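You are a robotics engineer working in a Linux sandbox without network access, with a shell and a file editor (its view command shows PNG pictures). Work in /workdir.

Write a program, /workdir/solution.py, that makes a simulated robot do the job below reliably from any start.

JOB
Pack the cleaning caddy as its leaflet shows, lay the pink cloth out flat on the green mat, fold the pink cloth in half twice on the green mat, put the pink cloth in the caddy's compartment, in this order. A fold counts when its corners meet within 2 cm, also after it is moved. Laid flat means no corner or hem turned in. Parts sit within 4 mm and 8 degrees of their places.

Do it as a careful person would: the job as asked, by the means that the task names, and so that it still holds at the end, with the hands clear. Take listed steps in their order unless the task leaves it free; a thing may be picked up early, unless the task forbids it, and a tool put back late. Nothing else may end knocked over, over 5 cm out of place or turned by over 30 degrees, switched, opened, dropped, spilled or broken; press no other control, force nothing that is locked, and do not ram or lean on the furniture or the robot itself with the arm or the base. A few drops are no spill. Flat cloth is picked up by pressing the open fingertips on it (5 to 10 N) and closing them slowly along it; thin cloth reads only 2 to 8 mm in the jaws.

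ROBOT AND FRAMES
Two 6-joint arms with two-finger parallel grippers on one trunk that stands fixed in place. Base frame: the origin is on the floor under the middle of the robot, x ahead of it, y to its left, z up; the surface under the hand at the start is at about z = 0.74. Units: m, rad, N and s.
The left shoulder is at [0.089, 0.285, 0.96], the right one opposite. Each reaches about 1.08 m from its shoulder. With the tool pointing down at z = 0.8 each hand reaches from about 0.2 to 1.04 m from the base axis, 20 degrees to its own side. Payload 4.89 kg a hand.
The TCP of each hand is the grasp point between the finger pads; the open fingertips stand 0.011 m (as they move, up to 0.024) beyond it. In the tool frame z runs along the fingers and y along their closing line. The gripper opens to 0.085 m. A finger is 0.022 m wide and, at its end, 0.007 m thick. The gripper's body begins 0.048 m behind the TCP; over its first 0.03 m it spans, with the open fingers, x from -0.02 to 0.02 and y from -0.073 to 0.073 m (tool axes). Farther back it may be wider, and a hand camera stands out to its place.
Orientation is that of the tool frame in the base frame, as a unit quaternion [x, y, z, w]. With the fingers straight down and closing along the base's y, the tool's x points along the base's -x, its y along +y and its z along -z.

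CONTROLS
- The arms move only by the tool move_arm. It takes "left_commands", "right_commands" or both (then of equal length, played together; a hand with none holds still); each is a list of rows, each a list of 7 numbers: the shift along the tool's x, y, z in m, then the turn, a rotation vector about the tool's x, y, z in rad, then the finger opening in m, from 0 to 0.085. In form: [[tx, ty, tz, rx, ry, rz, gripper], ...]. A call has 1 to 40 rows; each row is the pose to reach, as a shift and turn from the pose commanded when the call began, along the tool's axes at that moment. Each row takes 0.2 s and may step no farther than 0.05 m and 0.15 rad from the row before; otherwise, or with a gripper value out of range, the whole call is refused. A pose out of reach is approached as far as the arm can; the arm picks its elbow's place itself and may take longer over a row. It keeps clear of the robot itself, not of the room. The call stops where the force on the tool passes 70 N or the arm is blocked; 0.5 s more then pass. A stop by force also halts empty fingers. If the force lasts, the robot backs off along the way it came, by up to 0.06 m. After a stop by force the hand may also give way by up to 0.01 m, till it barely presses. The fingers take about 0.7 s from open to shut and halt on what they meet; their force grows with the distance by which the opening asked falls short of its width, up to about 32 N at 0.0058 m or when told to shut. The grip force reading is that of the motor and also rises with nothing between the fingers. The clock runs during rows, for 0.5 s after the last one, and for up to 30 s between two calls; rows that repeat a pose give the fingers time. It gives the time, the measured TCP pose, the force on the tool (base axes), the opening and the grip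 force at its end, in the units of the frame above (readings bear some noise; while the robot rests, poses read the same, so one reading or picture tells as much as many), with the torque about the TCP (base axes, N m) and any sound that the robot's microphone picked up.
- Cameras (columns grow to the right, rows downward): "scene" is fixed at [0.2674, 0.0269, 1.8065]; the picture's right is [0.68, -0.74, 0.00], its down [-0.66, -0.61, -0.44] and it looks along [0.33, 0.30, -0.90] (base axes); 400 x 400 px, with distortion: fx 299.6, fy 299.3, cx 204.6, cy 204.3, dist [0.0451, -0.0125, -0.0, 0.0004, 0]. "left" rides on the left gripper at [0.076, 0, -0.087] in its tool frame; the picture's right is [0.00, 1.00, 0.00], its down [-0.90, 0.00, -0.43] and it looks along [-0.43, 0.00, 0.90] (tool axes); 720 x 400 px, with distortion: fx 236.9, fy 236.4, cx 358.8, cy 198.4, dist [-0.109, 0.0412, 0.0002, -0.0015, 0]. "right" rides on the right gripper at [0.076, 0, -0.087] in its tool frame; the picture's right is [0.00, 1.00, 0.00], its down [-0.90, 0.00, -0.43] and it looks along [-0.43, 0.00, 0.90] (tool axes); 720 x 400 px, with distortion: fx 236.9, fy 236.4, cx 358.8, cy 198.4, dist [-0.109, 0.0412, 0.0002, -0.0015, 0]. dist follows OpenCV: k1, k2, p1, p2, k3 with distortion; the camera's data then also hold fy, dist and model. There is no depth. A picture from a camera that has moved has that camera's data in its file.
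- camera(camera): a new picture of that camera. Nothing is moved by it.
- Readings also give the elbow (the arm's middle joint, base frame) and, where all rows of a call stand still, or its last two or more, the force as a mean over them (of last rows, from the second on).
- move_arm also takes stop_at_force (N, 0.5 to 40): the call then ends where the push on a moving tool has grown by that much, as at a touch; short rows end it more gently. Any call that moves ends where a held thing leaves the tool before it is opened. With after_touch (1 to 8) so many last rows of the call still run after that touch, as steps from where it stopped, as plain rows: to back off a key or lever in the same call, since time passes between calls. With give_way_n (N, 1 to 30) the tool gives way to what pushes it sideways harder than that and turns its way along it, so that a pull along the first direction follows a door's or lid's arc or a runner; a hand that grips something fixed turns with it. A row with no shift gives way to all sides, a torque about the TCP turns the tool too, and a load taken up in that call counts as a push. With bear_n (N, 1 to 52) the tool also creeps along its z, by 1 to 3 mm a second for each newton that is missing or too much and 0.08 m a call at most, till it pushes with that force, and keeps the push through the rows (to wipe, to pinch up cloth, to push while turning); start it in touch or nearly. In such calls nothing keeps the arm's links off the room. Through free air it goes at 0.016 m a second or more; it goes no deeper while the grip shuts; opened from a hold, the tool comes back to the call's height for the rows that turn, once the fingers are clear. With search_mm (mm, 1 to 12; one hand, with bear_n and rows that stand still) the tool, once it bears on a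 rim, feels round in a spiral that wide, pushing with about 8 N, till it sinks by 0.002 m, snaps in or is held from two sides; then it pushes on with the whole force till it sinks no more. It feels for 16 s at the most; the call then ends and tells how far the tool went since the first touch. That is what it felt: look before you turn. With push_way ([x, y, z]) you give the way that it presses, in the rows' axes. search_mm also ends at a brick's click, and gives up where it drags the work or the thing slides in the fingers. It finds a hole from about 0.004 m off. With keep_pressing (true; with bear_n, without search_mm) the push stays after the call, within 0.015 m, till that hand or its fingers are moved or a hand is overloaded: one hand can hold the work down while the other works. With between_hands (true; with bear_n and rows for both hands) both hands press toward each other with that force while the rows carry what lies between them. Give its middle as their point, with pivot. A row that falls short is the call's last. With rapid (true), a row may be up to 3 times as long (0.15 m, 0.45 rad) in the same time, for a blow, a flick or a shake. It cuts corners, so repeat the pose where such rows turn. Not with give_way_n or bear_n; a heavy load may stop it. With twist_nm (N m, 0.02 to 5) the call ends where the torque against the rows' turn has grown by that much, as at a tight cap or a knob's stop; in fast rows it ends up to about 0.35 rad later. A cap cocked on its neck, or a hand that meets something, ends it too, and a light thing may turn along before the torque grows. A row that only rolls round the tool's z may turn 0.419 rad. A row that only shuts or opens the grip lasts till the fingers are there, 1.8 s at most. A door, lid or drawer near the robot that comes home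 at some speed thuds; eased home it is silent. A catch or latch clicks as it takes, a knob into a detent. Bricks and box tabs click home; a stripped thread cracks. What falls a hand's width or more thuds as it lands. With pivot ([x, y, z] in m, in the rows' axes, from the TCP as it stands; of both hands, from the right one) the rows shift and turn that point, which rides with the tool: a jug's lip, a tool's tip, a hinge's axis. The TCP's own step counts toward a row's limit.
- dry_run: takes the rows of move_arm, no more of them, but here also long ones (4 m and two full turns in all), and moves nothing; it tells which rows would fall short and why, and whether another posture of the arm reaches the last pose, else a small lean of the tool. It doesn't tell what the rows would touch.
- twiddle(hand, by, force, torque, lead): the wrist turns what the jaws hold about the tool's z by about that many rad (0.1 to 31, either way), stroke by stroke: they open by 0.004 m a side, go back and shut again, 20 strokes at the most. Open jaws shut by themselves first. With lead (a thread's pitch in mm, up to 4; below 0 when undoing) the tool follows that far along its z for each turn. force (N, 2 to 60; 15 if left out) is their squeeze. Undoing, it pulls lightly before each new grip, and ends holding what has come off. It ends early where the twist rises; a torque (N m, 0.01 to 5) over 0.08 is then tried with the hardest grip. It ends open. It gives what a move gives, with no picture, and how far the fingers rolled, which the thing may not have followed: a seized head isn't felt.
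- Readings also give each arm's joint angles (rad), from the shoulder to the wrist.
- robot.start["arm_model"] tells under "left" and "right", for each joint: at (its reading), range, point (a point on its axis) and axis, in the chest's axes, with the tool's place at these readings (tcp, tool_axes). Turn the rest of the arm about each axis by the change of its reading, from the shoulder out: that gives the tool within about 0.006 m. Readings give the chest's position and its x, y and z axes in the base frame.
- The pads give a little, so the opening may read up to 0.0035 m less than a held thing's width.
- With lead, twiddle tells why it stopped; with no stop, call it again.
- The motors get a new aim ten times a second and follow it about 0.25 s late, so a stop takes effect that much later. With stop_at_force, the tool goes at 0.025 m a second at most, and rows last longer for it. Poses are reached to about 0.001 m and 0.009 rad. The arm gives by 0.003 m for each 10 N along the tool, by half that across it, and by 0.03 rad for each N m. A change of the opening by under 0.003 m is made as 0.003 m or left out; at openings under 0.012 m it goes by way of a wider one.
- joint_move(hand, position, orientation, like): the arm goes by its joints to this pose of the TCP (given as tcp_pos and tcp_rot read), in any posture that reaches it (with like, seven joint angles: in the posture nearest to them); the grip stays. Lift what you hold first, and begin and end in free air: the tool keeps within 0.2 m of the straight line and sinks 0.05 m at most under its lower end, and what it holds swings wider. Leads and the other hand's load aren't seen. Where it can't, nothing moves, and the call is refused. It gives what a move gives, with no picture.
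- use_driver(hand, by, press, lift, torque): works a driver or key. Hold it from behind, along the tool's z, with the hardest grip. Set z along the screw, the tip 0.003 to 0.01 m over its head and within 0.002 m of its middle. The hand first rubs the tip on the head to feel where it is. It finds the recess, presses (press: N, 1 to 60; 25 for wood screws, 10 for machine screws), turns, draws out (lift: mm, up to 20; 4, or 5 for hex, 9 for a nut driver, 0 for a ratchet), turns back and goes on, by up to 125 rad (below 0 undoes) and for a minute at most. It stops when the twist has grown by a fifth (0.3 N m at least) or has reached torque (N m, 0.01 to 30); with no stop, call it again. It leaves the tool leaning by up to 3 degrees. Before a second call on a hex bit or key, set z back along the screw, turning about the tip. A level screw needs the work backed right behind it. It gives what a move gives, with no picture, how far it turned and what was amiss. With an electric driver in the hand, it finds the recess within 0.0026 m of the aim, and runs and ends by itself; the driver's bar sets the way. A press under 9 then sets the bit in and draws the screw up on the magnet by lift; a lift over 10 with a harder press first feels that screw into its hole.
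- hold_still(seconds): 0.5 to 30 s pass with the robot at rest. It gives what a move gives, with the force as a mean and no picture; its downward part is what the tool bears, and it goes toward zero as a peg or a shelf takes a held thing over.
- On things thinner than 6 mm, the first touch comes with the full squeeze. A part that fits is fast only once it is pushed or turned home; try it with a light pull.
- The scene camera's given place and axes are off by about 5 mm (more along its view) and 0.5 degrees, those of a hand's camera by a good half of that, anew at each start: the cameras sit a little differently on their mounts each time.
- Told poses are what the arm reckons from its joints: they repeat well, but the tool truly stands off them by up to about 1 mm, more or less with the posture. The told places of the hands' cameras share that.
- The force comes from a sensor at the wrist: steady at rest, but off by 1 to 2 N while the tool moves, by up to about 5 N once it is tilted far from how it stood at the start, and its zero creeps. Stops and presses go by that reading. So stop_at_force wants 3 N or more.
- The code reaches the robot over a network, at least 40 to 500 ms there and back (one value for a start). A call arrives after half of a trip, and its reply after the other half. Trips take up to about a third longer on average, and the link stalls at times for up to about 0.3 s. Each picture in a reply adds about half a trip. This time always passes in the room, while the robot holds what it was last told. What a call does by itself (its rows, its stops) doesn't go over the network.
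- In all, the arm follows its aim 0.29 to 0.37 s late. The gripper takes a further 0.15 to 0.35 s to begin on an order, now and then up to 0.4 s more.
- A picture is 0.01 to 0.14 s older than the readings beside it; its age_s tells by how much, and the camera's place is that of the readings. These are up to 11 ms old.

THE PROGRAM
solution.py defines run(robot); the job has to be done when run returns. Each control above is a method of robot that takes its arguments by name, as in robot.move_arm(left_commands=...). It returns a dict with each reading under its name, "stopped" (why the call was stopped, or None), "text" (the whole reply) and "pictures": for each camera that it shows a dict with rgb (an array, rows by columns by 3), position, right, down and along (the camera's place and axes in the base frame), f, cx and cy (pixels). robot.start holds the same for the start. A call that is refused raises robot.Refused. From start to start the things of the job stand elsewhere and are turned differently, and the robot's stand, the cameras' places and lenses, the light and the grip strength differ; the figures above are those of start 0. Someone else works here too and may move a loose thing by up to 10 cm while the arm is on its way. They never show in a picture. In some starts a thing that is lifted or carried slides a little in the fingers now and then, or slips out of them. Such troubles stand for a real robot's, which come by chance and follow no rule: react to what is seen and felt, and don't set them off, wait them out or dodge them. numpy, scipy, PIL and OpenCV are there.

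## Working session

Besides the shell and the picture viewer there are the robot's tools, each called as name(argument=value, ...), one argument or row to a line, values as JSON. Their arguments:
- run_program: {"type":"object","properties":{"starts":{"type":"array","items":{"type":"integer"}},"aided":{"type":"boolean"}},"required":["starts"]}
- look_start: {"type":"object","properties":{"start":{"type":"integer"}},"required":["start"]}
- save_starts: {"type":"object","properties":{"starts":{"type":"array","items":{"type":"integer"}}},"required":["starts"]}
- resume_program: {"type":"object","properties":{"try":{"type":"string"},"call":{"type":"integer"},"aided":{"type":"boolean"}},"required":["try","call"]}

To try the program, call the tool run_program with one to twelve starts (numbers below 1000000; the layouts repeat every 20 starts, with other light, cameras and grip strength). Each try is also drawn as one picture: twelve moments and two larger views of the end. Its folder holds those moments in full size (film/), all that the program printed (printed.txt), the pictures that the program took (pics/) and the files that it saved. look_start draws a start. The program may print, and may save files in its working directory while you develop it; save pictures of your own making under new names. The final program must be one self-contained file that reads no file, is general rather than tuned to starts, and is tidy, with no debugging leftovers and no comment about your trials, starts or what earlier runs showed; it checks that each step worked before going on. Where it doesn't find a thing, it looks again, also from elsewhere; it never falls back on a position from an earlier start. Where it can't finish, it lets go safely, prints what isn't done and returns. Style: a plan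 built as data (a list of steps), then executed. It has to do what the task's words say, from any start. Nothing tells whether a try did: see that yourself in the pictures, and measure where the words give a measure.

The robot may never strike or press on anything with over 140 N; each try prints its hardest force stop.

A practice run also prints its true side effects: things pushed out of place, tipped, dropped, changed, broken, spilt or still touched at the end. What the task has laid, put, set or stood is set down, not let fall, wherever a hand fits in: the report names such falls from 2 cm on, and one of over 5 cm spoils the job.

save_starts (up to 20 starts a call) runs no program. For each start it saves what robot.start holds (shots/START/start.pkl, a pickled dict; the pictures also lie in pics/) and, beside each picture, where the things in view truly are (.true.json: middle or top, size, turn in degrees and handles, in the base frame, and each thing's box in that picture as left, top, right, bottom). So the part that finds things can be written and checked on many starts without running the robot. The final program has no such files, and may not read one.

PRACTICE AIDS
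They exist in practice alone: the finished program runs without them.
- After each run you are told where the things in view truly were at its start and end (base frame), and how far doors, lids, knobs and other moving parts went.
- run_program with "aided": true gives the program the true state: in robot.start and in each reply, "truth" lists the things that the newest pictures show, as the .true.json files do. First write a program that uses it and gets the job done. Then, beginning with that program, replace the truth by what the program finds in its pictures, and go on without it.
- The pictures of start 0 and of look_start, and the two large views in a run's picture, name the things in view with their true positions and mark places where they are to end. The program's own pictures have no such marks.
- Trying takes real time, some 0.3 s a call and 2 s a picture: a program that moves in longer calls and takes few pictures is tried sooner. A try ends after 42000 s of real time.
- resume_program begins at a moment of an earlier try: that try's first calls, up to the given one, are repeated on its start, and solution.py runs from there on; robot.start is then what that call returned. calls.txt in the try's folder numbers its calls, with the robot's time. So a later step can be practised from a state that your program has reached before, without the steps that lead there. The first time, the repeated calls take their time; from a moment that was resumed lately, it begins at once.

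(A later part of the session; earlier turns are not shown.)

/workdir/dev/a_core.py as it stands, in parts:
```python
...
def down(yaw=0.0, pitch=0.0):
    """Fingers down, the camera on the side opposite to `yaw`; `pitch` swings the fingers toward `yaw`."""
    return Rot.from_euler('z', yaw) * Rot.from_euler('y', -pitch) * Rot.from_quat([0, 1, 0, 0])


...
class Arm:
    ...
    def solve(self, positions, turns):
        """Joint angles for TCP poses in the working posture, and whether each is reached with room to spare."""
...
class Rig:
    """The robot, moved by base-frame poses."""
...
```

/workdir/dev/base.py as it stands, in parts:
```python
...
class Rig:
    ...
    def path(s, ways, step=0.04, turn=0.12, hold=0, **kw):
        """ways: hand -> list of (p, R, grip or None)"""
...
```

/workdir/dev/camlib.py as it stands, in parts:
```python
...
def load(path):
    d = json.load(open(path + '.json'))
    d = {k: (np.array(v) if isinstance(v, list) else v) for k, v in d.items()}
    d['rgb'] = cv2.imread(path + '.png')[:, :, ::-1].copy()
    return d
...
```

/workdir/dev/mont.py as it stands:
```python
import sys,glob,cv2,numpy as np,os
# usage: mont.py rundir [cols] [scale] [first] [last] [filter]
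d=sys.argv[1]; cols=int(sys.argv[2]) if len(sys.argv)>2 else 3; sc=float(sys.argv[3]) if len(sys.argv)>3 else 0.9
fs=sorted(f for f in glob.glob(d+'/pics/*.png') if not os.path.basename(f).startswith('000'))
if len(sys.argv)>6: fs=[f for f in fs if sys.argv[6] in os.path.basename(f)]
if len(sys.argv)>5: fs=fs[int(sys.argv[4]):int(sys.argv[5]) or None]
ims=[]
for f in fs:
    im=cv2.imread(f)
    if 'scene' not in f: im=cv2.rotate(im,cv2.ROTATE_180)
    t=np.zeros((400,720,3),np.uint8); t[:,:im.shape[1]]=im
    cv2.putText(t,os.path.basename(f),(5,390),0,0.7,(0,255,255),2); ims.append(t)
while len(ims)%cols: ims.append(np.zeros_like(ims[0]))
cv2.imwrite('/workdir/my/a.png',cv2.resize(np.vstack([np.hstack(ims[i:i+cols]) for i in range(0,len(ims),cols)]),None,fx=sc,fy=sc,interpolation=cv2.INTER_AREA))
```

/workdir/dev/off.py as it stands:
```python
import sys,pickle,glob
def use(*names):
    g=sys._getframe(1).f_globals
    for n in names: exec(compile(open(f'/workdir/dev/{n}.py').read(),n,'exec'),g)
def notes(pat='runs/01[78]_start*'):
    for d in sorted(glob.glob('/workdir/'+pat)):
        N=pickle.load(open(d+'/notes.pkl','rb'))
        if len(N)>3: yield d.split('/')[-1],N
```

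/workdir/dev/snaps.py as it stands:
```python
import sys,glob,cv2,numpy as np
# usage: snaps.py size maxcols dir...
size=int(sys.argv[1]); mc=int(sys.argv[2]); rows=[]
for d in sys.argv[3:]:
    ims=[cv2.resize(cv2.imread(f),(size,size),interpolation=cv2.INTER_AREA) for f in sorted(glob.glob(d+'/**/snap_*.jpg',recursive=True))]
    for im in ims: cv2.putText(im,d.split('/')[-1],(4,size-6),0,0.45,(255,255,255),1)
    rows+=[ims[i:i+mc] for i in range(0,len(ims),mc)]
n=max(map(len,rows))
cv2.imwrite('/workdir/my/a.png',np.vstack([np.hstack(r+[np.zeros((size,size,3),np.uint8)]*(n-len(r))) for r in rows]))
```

```bash
cd /workdir; ls runs/019_start111; grep -h "seated check" runs/019_*/log.txt | awk '{print $(NF-4),$(NF-3),$(NF-2),$(NF-1),$NF}' | tr '\n' ';'; echo; grep -B14 -A22 TROUBLE runs/019_start111/log.txt | cut -c1-210; echo; cut -c1-170 runs/019_start115/log.txt | head -60
```

```text
calls.txt
film
film.png
log.txt
pics
printed.txt
solution.py
bottle 0.84 [1. 0. 0.];0.88 [0.5 1.5 0. ];0.91 [-0.2 0. 0. ];0.75 [0.8 1. 0. ];[ 0.5 -1.2 0. ];[ 0. -0.8 0. ];[ 0.8 -0.5 0. ];can 0.89 [1. 1. 0.];tube 0.72 [0. 1. 0.];0.7 [-0.8 1.5 0. ];pot 0.79 [1. 0. 0.];0.79 [-0.5 -1. 0. ];[ 1.2 -1.5 0. ];0.86 [1.8 0. 0. ];[ 1.2 -0.2 0. ];0.65 [0. 0.2 0. ];[ 1.2 -1. 0. ];[ 1.5 -1. 0. ];0.82 [-0.2 2. 0. ];0.85 [-0.5 0.7 0. ];0.9 [-0.2 0. 0. ];0.74 [1. 1.7 0. ];0.92 [-0.5 -0.5 0. ];0.79 [0.8 0. 0. ];bottle 0.88 [1. 0. 0.];0.84 [0.8 0. 0. ];0.94 [0. 0.5 0. ];0.81 [1. 0.5 0. ];0.81 [0.5 0.5 0. ];[ 0. -0.2 0. ];0.79 [-0.2 -0.5 0. ];0.87 [0. 0.2 0. ];0.73 [1. 0.2 0. ];0.77 [0.2 0.8 0. ];0.81 [0.5 0. 0. ];0.83 [0.5 0.5 0. ];
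#13 t=22.1 l[0.6614, 0.3666, 0.9201] F[-0.8, 0.3, 0.2] w0.0853  (13s)
#14 t=24.6 l[0.6738, 0.3604, 0.9201] F[0.0, 0.0, -0.2] w0.0853  (5s)
#15 pic left
corner [0.46  0.574] boards 0.866 caddy [0.71107101 0.38398995] -0.0019385415481625846 [-0.00032534 -0.00128049 -0.00044911] [ 0.00363825 -0.00242565 -0.00045622] ['alcohol bottle', 'contact cleaner can', 'swab
== pack alcohol bottle
#16 t=30.5 l[0.5543, 0.3764, 0.92] F[1.5, 0.7, -0.1] w0.0483  (14s)
#17 t=33.6 l[0.494, 0.3835, 0.8905] F[1.5, -1.6, -0.6] w0.0483  (9s)
#18 pic left
#19 t=35.1 l[0.4931, 0.3855, 0.875] F[0.9, -1.1, -0.6] w0.0483  (4s)
#20 t=38.8 l[0.4921, 0.3857, 0.8004] F[1.2, -0.9, -0.6] w0.0483 stop_at_force=8  (9s)
#21 pic left
#22 t=40.8 l[0.4917, 0.3859, 0.8005] F[1.1, -0.7, -0.6] w0.0326  (6s)
#23 t=41.9 l[0.4921, 0.3861, 0.8499] F[1.5, -1.8, -1.6] w0.0326  (3s)
#24 t=43.9 l[0.6156, 0.441, 0.9402] F[1.4, -0.7, -1.1] w0.0272 STOP stopped in row 7 (left hand): the held thing left the tool; the commanded pose is now the measured one heard: thud (6s)
TROUBLE stopped in row 7 (left hand): the held thing left the tool; the commanded pose is now the measured one
== pack alcohol bottle
#25 t=49.7 l[0.5591, 0.2942, 1.1001] F[-0.2, -0.2, -0.2] w0.0853  (13s)
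#26 pic left
#27 t=54.5 l[0.5304, 0.3991, 0.8904] F[0.3, 1.0, 0.4] w0.0483  (10s)
#28 pic left
#29 t=55.9 l[0.5312, 0.3998, 0.8749] F[0.8, 1.0, 0.9] w0.0483  (3s)
#30 t=59.5 l[0.5308, 0.3994, 0.8] F[0.9, 0.9, 0.6] w0.0483 stop_at_force=8  (9s)
#31 pic left
#32 t=60.9 l[0.5311, 0.3994, 0.8003] F[0.4, 1.2, 0.4] w0.0323  (5s)
#33 t=62.0 l[0.5304, 0.4, 0.8501] F[0.4, 1.6, -0.4] w0.0323  (5s)
#34 t=64.8 l[0.7781, 0.5111, 0.9412] F[2.1, 0.7, -1.0] w0.0320  (9s)
#35 pic left
#36 t=67.1 l[0.7777, 0.513, 0.8378] F[1.7, 1.0, -1.0] w0.0320  (9s)
#37 t=69.6 l[0.7773, 0.5133, 0.8075] F[2.4, 1.2, -0.1] w0.0320 stop_at_force=8 STOP stopped in row 9 (left hand): the force on the tool changed by as much as was asked; the commanded pose now lies on the row's 
#38 t=70.9 l[0.7771, 0.5119, 0.8074] F[1.8, 1.1, -0.6] w0.0422  (5s)
#39 t=72.3 l[0.7776, 0.5121, 0.8973] F[2.4, 1.3, -0.9] w0.0422  (4s)
#40 pic left
   seated check alcohol bottle 0.86 [ 1.2 -1.5  0. ]
   RESULT ([0.776, 0.514, 0.794], 0, [0.745, 0.843]) [0.77636389 0.51410399 0.745     ]
== pack contact cleaner can
#41 t=76.4 l[0.513, 0.2038, 0.8954] F[1.6, 0.7, -0.6] w0.0520  (9s)
#42 pic left

#1 t=2.1 l[0.4202, 0.3203, 1.0995] F[0.4, 0.9, -0.7] w0.0851 r[0.4496, -0.2998, 1.0496] F[1.1, 0.6, 0.3] w0.0851  (6s)
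#2 pic left
#3 t=5.3 l[0.56, 0.2993, 1.1004] F[-0.3, 0.8, -0.5] w0.0851  (7s)
#4 pic left
#5 t=7.7 l[0.5603, 0.3004, 1.1004] F[-0.1, 0.5, -0.3] w0.0851  (5s)
#6 pic left
#7 t=11.6 l[0.7129, 0.3859, 0.9005] F[0.7, 1.0, 0.1] w0.0851  (11s)
#8 pic left
#9 t=16.5 l[0.6933, 0.4042, 0.9006] F[-0.3, 0.3, -1.1] w0.0851  (9s)
#10 pic left
#11 t=20.3 l[0.6338, 0.3852, 0.9202] F[0.9, 0.1, 0.0] w0.0851  (9s)
#12 pic left
#13 t=26.0 l[0.6606, 0.3718, 0.9203] F[-0.1, 0.7, -0.5] w0.0851  (11s)
#14 t=28.9 l[0.6728, 0.3651, 0.9203] F[-0.3, 0.9, -0.4] w0.0851  (6s)
#15 pic left
corner [0.46 0.58] boards 0.8839999999999999 caddy [0.71240501 0.38552874] 0.0012095395007311023 [-0.00376777  0.00280299  0.00012908] [-0.00156985 -0.00296643  0.0045129
== pack alcohol bottle
#16 t=36.0 l[0.5373, 0.4045, 0.8901] F[0.4, 0.3, -0.7] w0.0483  (16s)
#17 pic left
#18 t=38.4 l[0.5368, 0.4037, 0.8749] F[0.7, 0.8, -0.1] w0.0483  (4s)
#19 t=42.5 l[0.5369, 0.4037, 0.8006] F[0.1, 0.9, -0.6] w0.0483 stop_at_force=8  (12s)
#20 pic left
#21 t=45.7 l[0.5369, 0.4038, 0.8008] F[-0.5, 1.0, 3.0] w0.0329  (7s)
#22 t=47.2 l[0.5357, 0.4039, 0.8488] F[0.4, 0.6, -2.5] w0.0329  (4s)
#23 t=50.3 l[0.7796, 0.514, 0.9415] F[0.0, 0.3, -2.2] w0.0329  (11s)
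#24 pic left
#25 t=56.4 l[0.6817, 0.3858, 0.9993] F[0.7, 0.6, -1.0] w0.0329  (19s)
#26 pic left
#27 t=62.6 l[0.7794, 0.5129, 0.9415] F[0.6, 0.9, -1.6] w0.0329  (21s)
#28 t=64.8 l[0.7793, 0.5132, 0.8381] F[0.1, 0.7, -1.3] w0.0329  (7s)
#29 t=67.8 l[0.7781, 0.5134, 0.806] F[-1.1, 0.6, 5.1] w0.0329 stop_at_force=8  (11s)
#30 t=69.9 l[0.7781, 0.5134, 0.806] F[0.4, 0.2, -0.7] w0.0423  (7s)
#31 t=71.7 l[0.7783, 0.5137, 0.8931] F[0.3, 0.7, -1.7] w0.0423  (4s)
#32 pic left
   seated check alcohol bottle 0.82 [-0.2  2.   0. ]
   RESULT ([0.776, 0.516, 0.794], 0, [0.745, 0.843]) [0.77786434 0.51517697 0.745     ]
== pack contact cleaner can
#33 t=79.8 l[0.6748, 0.1384, 0.8954] F[0.3, 0.3, -0.7] w0.0525  (18s)
#34 pic left
#35 t=82.1 l[0.6715, 0.1437, 0.8802] F[0.3, 0.5, -0.8] w0.0525  (4s)
#36 t=85.9 l[0.6711, 0.1437, 0.8126] F[0.3, 0.1, -0.1] w0.0525 stop_at_force=8  (8s)
#37 pic left
#38 t=88.8 l[0.6711, 0.1437, 0.8126] F[0.4, 0.1, 0.0] w0.0374  (6s)
#39 t=90.3 l[0.6706, 0.1437, 0.863] F[0.1, 0.1, -2.2] w0.0374  (4s)
#40 t=93.3 l[0.776, 0.4565, 0.9534] F[-0.4, -0.3, -1.2] w0.0374  (11s)
#41 pic left
#42 t=96.3 l[0.7792, 0.4563, 0.8504] F[0.7, 0.3, -0.7] w0.0374  (9s)
#43 t=98.5 l[0.778, 0.4568, 0.8364] F[-1.4, 1.3, -1.9] w0.0374 stop_at_force=8 STOP stopped in row 6 (left hand): the force on the tool changed by as much as was asked; t
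#44 t=100.1 l[0.7783, 0.4561, 0.837] F[-2.3, 2.7, 4.1] w0.0374  (7s)
#45 t=101.5 l[0.7783, 0.4563, 0.8477] F[0.0, 0.7, -1.0] w0.0374  (6s)
#46 t=103.7 l[0.7777, 0.4569, 0.8351] F[-0.1, 0.3, -2.0] w0.0374 stop_at_force=8 STOP stopped in row 6 (left hand): the force on the tool changed by as much as was asked;
#47 t=105.3 l[0.7776, 0.4568, 0.8339] F[-0.4, 2.3, -0.5] w0.0374  (7s)
#48 t=107.4 l[0.7777, 0.4567, 0.8177] F[-2.1, 0.2, 7.1] w0.0374 stop_at_force=10  (9s)
#49 t=109.3 l[0.7777, 0.4567, 0.8177] F[-0.2, 0.2, -0.1] w0.0469  (7s)
#50 t=111.3 l[0.7781, 0.4567, 0.8967] F[0.0, 0.4, -0.5] w0.0469  (5s)
#51 pic left
   seated check contact cleaner can 0.85 [-0.5  0.7  0. ]
   RESULT ([0.777, 0.456, 0.797], 0, [0.745, 0.849]) [0.77918153 0.45646866 0.745     ]
== pack swab tube
#52 t=120.1 l[0.5476, 0.34, 0.8985] F[0.3, 0.6, -0.5] w0.0469  (20s)
```

```bash
cd /workdir; python3 dev/snaps.py 330 5 runs/006_start19 runs/007_start11 runs/007_start14 runs/007_start19 runs/007_start39 runs/008_start19 runs/009_start19 2>&1 | tail -3; for d in runs/00[6-9]*; do echo $d $(ls $d | tr '\n' ' '); done
```

```text
runs/006_start19 calls.txt film film.png pics printed.txt solution.py
runs/007_start11 calls.txt film film.png pics printed.txt snap_01.jpg snap_02.jpg snap_03.jpg snap_04.jpg solution.py
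runs/007_start14 calls.txt film film.png pics printed.txt snap_01.jpg snap_02.jpg snap_03.jpg snap_04.jpg solution.py
runs/007_start19 calls.txt film film.png pics printed.txt snap_01.jpg snap_02.jpg snap_03.jpg snap_04.jpg solution.py
runs/007_start39 calls.txt film film.png pics printed.txt snap_01.jpg snap_02.jpg snap_03.jpg snap_04.jpg solution.py
runs/008_start19 calls.txt film film.png log.txt pics printed.txt solution.py
runs/009_start19 calls.txt film film.png log.txt pics printed.txt snap_01.jpg solution.py
```

View /workdir/my/a.png

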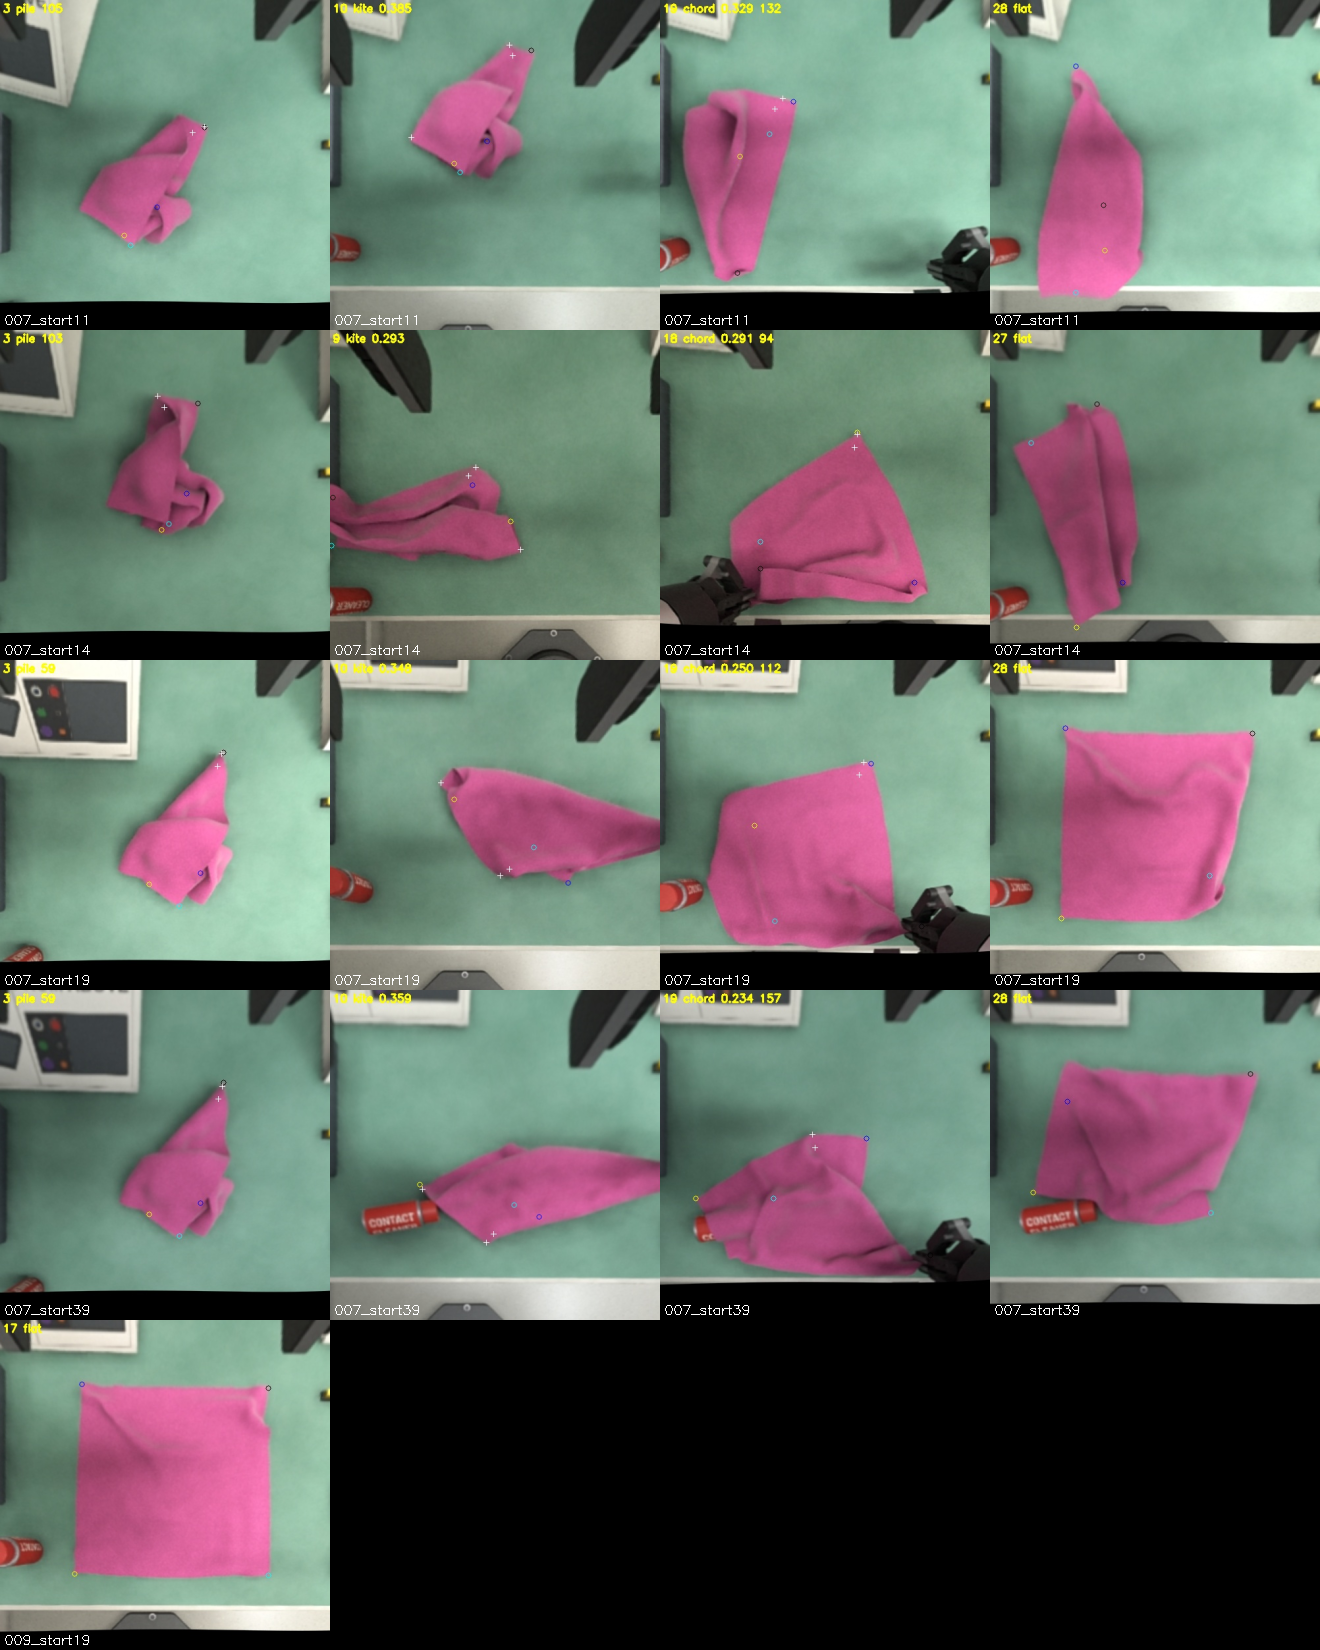

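```bash
cd /workdir; cat > dev/t13.py <<'E'
import sys,time; sys.path.insert(0,'/workdir/dev')
from off import *
use('a_core','b_room')
class R: start=pickle.load(open('/workdir/shots/0/start.pkl','rb'))
rig=Rig(R)
for h,y in (('left',0.15),('right',-0.1),('right',0.15),('left',-0.1)):
    for z in (0.765,0.9,1.05,1.1,1.17):
        xs=np.arange(0.3,1.1,0.005); out=[]
        for yaw in (0,):
            ok=rig.arms[h].solve(np.c_[xs,0*xs+y,0*xs+z],down(yaw))[1]; out.append((xs[ok].min().round(3),xs[ok].max().round(3)))
        yaws=np.radians(np.arange(-180,181,5)); ok=rig.arms[h].solve(np.tile([0.65,y,z],(len(yaws),1)),Rot.concatenate([down(a) for a in yaws]))[1]
        print(h,y,z,out,'bad yaws',np.degrees(yaws[~ok]).round())
t=time.time(); rig.arms['left'].solve(np.tile([0.6,0.1,0.9],(15,1)),down()); print(time.time()-t)
E
python3 dev/t13.py; tail -5 runs/019_start104/calls.txt | cut -c1-200
```

```text
left 0.15 0.765 [(np.float64(0.3), np.float64(0.935))] bad yaws [160. 165. 170. 175.]
left 0.15 0.9 [(np.float64(0.3), np.float64(0.915))] bad yaws [160. 165. 170. 175.]
left 0.15 1.05 [(np.float64(0.3), np.float64(0.86))] bad yaws [160. 165. 170. 175.]
left 0.15 1.1 [(np.float64(0.3), np.float64(0.835))] bad yaws [160. 165. 170. 175.]
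left 0.15 1.17 [(np.float64(0.3), np.float64(0.79))] bad yaws [160. 165. 170. 175.]
right -0.1 0.765 [(np.float64(0.3), np.float64(0.915))] bad yaws [-170. -165. -160. -155.]
right -0.1 0.9 [(np.float64(0.3), np.float64(0.895))] bad yaws [-170. -165. -160. -155.]
right -0.1 1.05 [(np.float64(0.3), np.float64(0.845))] bad yaws [-170. -165. -160. -155.]
right -0.1 1.1 [(np.float64(0.3), np.float64(0.815))] bad yaws [-170. -165. -160. -155.]
right -0.1 1.17 [(np.float64(0.3), np.float64(0.77))] bad yaws [-170. -165. -160. -155.]
right 0.15 0.765 [(np.float64(0.3), np.float64(0.775))] bad yaws [-155. -150. -145. -140. -135.]
right 0.15 0.9 [(np.float64(0.3), np.float64(0.75))] bad yaws [-155. -150. -145. -140. -135.]
right 0.15 1.05 [(np.float64(0.3), np.float64(0.685))] bad yaws [-155. -150. -145. -140. -135.]
right 0.15 1.1 [(np.float64(0.3), np.float64(0.65))] bad yaws [-155. -150. -145. -140. -135.]
right 0.15 1.17 [(np.float64(0.3), np.float64(0.595))] bad yaws [-180. -175. -170. -165. -160. -155. -150. -145. -140. -135. -130. -125.
 -120. -115. -110. -105. -100.  -95.  -90.  -85.  -80.  -75.  -70.  -65.
  -60.  -55.  -50.  -45.  -40.  -35.  -30.  -25.  -20.  -15.  -10.   -5.
    0.    5.   10.   15.   20.   25.   30.   35.   40.   45.   50.   55.
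   60.   65.   70.   75.   80.   85.   90.   95.  100.  105.  110.  115.
  120.  125.  130.  135.  140.  145.  150.  155.  160.  165.  170.  175.
  180.]
left -0.1 0.765 [(np.float64(0.3), np.float64(0.815))] bad yaws [140. 145. 150. 155. 160.]
left -0.1 0.9 [(np.float64(0.3), np.float64(0.79))] bad yaws [140. 145. 150. 155. 160.]
left -0.1 1.05 [(np.float64(0.3), np.float64(0.73))] bad yaws [140. 145. 150. 155. 160.]
left -0.1 1.1 [(np.float64(0.3), np.float64(0.695))] bad yaws [140. 145. 150. 155. 160.]
left -0.1 1.17 [(np.float64(0.3), np.float64(0.64))] bad yaws [-180. -175. -170. -165. -160. -155. -150. -145. -140. -135. -130. -125.
 -120. -115. -110. -105. -100.  -95.  -90.  -85.  -80.  -75.  -70.  -65.
  -60.  -55.  -50.  -45.  -40.  -35.  -30.  -25.  -20.  -15.  -10.   -5.
    0.    5.   10.   15.   20.   25.   30.   35.   40.   45.   50.   55.
   60.   65.   70.   75.   80.   85.   90.   95.  100.  105.  110.  115.
  120.  125.  130.  135.  140.  145.  150.  155.  160.  165.  170.  175.
  180.]
0.008350133895874023
110 194.6 s camera
111 197.9 s move_arm
112 197.9 s camera
113 200.0 s move_arm
114 200.0 s camera
```

```bash
cd /workdir; sed -n '/^def run/,$p' runs/011_start19/solution.py; grep -v '^#' runs/011_start19/log.txt | cut -c1-250; grep '^#' runs/011_start19/log.txt | grep -v pic | cut -c1-200; python3 dev/snaps.py 400 4 runs/011_start19
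```

```text
def run(robot):
    robot = Spy(robot); rig = Rig(robot); SHOW_CLOTH[0] = False
    rig.look('left')
    c = corners(robot)[:, :2]
    k = np.pi / 2
    m = {'left': (c[0] + c[1]) / 2, 'right': (c[2] + c[3]) / 2}
    across = unit(m['left'] - m['right']); way = np.array([across[1], -across[0]])
    spot = {h: (m[h] - 0.018 * SIDE[h] * across, angle_of(SIDE[h] * across)) for h in HANDS}
    rig.follow({h: [(at(spot[h][0], 0.9), down(spot[h][1]), 0.04)] for h in HANDS})
    pinch2(rig, spot); show(robot, 'pinched')
    rig.look('left')
    drape(rig, {h: (spot[h][0] + 0.05 * way, spot[h][1]) for h in HANDS}, way, 0.14)
    mid = np.array([0.57, -0.03])
    carry(rig, {'right': [(np.array([0.45, -0.29, 1.0]), 0)], 'left': [(at(mid + [-0.0, 0.0], 0.96), 0)]})
    pic, line = see_cloth(rig, 'left', mid); show(robot, 'fold1')
    snap(rig, pic, mid, [], 'fold1')
    (cx, cy), size, ang = cv2.minAreaRect(line.astype(np.float32)); ang = np.radians(ang) + (0 if size[0] < size[1] else k)
    log(cx, cy, size, ang)
    short = heading(ang); short = short * np.sign(short[0]); long = np.array([-short[1], short[0]])
    spot = {'left': (np.array([cx, cy]), angle_of(short))}
    rig.follow({'right': [(np.array([0.45, -0.35, 0.95]), None, None)]})
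    pinch2(rig, spot, opening=0.05, steps=(0.04, 0.03, 0.02, 0.012, 0, 0)); show(robot, 'pinched'); rig.look('left')
    drape(rig, {'left': (spot['left'][0] + 0.07 * long, spot['left'][1])}, long, 0.14)
    carry(rig, {'left': [(at(mid + [-0.0, 0.0], 0.94), 0)]})
    pic, line = see_cloth(rig, 'left', mid); show(robot, 'fold2')
    snap(rig, pic, mid, [], 'fold2')
    pinched [[0.731, 0.112, 0.741], [0.472, 0.115, 0.743], [0.466, -0.178, 0.742], [0.724, -0.18, 0.744]] 01 0.259 23 0.258 03 0.292 12 0.293 02 0.393 13 0.388
    hang [[0.462, 0.115, 0.773], [0.46, 0.115, 0.775], [0.448, -0.178, 0.778], [0.472, -0.177, 0.777]] 01 0.003 23 0.024 03 0.292 12 0.293 02 0.293 13 0.292
    laid [[0.52, 0.112, 0.742], [0.516, 0.115, 0.744], [0.512, -0.179, 0.744], [0.516, -0.179, 0.742]] 01 0.005 23 0.004 03 0.291 12 0.294 02 0.291 13 0.294
    opened [[0.52, 0.112, 0.742], [0.516, 0.115, 0.744], [0.512, -0.179, 0.743], [0.515, -0.179, 0.742]] 01 0.005 23 0.003 03 0.291 12 0.294 02 0.291 13 0.294
    left [[0.52, 0.112, 0.742], [0.516, 0.115, 0.744], [0.512, -0.179, 0.743], [0.515, -0.179, 0.742]] 01 0.005 23 0.003 03 0.291 12 0.294 02 0.291 13 0.294
    fold1 [[0.52, 0.112, 0.742], [0.516, 0.115, 0.744], [0.512, -0.179, 0.743], [0.515, -0.179, 0.742]] 01 0.005 23 0.003 03 0.291 12 0.294 02 0.291 13 0.294
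0.5884413719177246 -0.03156602382659912 (0.30817699432373047, 0.15855799615383148) 3.1218323977755684
    pinched [[0.523, 0.096, 0.742], [0.52, 0.099, 0.745], [0.514, -0.165, 0.744], [0.518, -0.165, 0.742]] 01 0.005 23 0.004 03 0.261 12 0.264 02 0.261 13 0.264
    hang [[0.522, -0.132, 0.772], [0.524, -0.127, 0.772], [0.51, -0.176, 0.78], [0.515, -0.152, 0.771]] 01 0.005 23 0.026 03 0.021 12 0.052 02 0.046 13 0.027
    laid [[0.519, -0.089, 0.742], [0.515, -0.081, 0.741], [0.507, -0.092, 0.749], [0.513, -0.093, 0.747]] 01 0.009 23 0.006 03 0.009 12 0.016 02 0.014 13 0.014
    opened [[0.519, -0.089, 0.742], [0.515, -0.081, 0.741], [0.507, -0.092, 0.749], [0.513, -0.093, 0.747]] 01 0.009 23 0.006 03 0.009 12 0.016 02 0.014 13 0.014
    left [[0.519, -0.089, 0.742], [0.515, -0.081, 0.741], [0.507, -0.092, 0.749], [0.513, -0.093, 0.747]] 01 0.009 23 0.006 03 0.009 12 0.016 02 0.014 13 0.014
    fold2 [[0.519, -0.089, 0.742], [0.515, -0.081, 0.741], [0.507, -0.092, 0.749], [0.513, -0.093, 0.747]] 01 0.009 23 0.006 03 0.009 12 0.016 02 0.014 13 0.014
#2 t=119.3 l[0.5979, 0.0933, 0.8995] F[0.5, 0.2, -0.1] w0.0397 r[0.595, -0.1579, 0.8993] F[0.2, -1.5, 0.1] w0.0403  (6s)
#3 t=121.2 l[0.5976, 0.0926, 0.772] F[0.8, -0.2, 0.1] w0.0397 r[0.5949, -0.1582, 0.7727] F[0.3, -0.8, 0.7] w0.0403  (4s)
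#4 t=129.4 l[0.5993, 0.0924, 0.7658] F[1.7, 1.2, 7.7] w0.0029 r[0.5952, -0.158, 0.7655] F[1.2, -1.7, 7.0] w0.0029 bear_n=7  (70s)
#6 t=133.2 l[0.4673, 0.0962, 0.9309] F[0.8, -0.1, -0.3] w0.0029 r[0.465, -0.1562, 0.9316] F[0.3, -0.4, -0.3] w0.0029  (33s)
#8 t=136.8 l[0.6603, 0.093, 0.775] F[-0.3, 0.1, 0.5] w0.0029 r[0.6558, -0.1603, 0.7753] F[-0.1, -2.2, 0.9] w0.0029  (29s)
#10 t=138.7 l[0.6604, 0.0931, 0.7749] F[-0.6, -0.5, 0.3] w0.0294 r[0.6558, -0.1604, 0.7752] F[0.4, -2.0, 0.8] w0.0294  (12s)
#11 t=139.9 l[0.6982, 0.0925, 0.8454] F[-0.6, -0.1, -0.2] w0.0294 r[0.6937, -0.161, 0.8456] F[0.0, -2.2, 0.8] w0.0294  (5s)
#12 t=143.2 l[0.5703, -0.0306, 0.9604] F[0.6, 0.7, -0.4] w0.0294 r[0.4495, -0.2894, 1.0002] F[0.3, -1.2, 0.0] w0.0294  (6s)
#14 t=144.9 r[0.4507, -0.35, 0.9507] F[0.0, -0.8, 0.1] w0.0294  (2s)
#15 t=147.0 l[0.5886, -0.0309, 0.7698] F[0.8, 0.1, 0.1] w0.0496  (4s)
#16 t=151.9 l[0.5894, -0.0311, 0.7674] F[-0.1, -0.3, 9.0] w0.0080 bear_n=7  (43s)
#18 t=155.6 l[0.5861, -0.1412, 0.9298] F[0.3, 0.4, -0.5] w0.0048  (41s)
#20 t=159.2 l[0.5893, 0.0502, 0.7756] F[0.3, -0.3, -0.3] w0.0048  (37s)
#22 t=161.1 l[0.5893, 0.0503, 0.7755] F[0.0, -0.6, -0.7] w0.0294  (15s)
#23 t=162.3 l[0.5898, 0.0883, 0.8452] F[0.1, -0.4, -0.4] w0.0294  (3s)
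#24 t=164.0 l[0.57, -0.0304, 0.9406] F[0.8, 0.0, -0.2] w0.0294  (3s)
```

```bash
cd /workdir; grep -v '^#.*pic' runs/016_start19/log.txt | cut -c1-250; python3 dev/mont.py runs/016_start19 3 0.7
```

```text
    fold2 [[0.519, -0.089, 0.742], [0.515, -0.081, 0.741], [0.507, -0.092, 0.749], [0.513, -0.093, 0.747]] 01 0.009 23 0.006 03 0.009 12 0.016 02 0.014 13 0.014
#2 t=167.2 l[0.5774, 0.0471, 0.7777] F[0.4, -0.2, -0.1] w0.0496  (11s)
    at [[0.519, -0.089, 0.742], [0.515, -0.081, 0.741], [0.507, -0.092, 0.749], [0.513, -0.093, 0.747]] 01 0.009 23 0.006 03 0.009 12 0.016 02 0.014 13 0.014
#4 t=170.0 l[0.5783, 0.0426, 0.7705] F[0.5, 0.3, -0.3] w0.0163  (20s)
    swept [[0.521, -0.1, 0.742], [0.517, -0.092, 0.741], [0.509, -0.103, 0.748], [0.515, -0.104, 0.746]] 01 0.009 23 0.006 03 0.008 12 0.015 02 0.014 13 0.013
#6 t=172.1 l[0.5782, 0.0427, 0.7705] F[0.3, 0.1, -0.4] w0.0038  (19s)
    pinched [[0.522, -0.103, 0.742], [0.517, -0.095, 0.741], [0.51, -0.107, 0.749], [0.515, -0.108, 0.747]] 01 0.009 23 0.005 03 0.01 12 0.016 02 0.014 13 0.014
#8 t=175.4 l[0.5812, -0.0286, 0.94] F[0.4, 0.2, -0.9] w0.0035  (38s)
    up [[0.518, -0.015, 0.778], [0.521, -0.008, 0.782], [0.519, -0.048, 0.781], [0.518, -0.027, 0.775]] 01 0.009 23 0.022 03 0.012 12 0.04 02 0.033 13 0.02
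#10 t=179.7 l[0.7457, 0.3229, 0.941] F[0.1, 0.2, -0.4] w0.0035  (61s)
    over [[0.73, 0.26, 0.779], [0.725, 0.261, 0.783], [0.764, 0.257, 0.783], [0.741, 0.258, 0.777]] 01 0.006 23 0.024 03 0.011 12 0.039 02 0.034 13 0.017
#12 t=183.6 l[0.6052, 0.3229, 0.7852] F[1.6, -0.4, -0.3] w0.0032  (45s)
    laid [[0.742, 0.259, 0.747], [0.733, 0.256, 0.746], [0.744, 0.247, 0.753], [0.748, 0.259, 0.749]] 01 0.01 23 0.013 03 0.006 12 0.016 02 0.014 13 0.016
#14 t=185.5 l[0.6053, 0.3229, 0.7852] F[1.7, 0.0, -0.3] w0.0304  (13s)
    opened [[0.742, 0.259, 0.747], [0.733, 0.256, 0.746], [0.745, 0.247, 0.751], [0.749, 0.259, 0.749]] 01 0.01 23 0.013 03 0.007 12 0.016 02 0.013 13 0.017
#15 t=189.2 l[0.639, 0.3227, 0.9593] F[0.3, 0.1, -0.6] w0.0851  (8s)
    left [[0.742, 0.259, 0.747], [0.733, 0.256, 0.746], [0.745, 0.247, 0.751], [0.749, 0.259, 0.749]] 01 0.01 23 0.013 03 0.007 12 0.016 02 0.013 13 0.017
```

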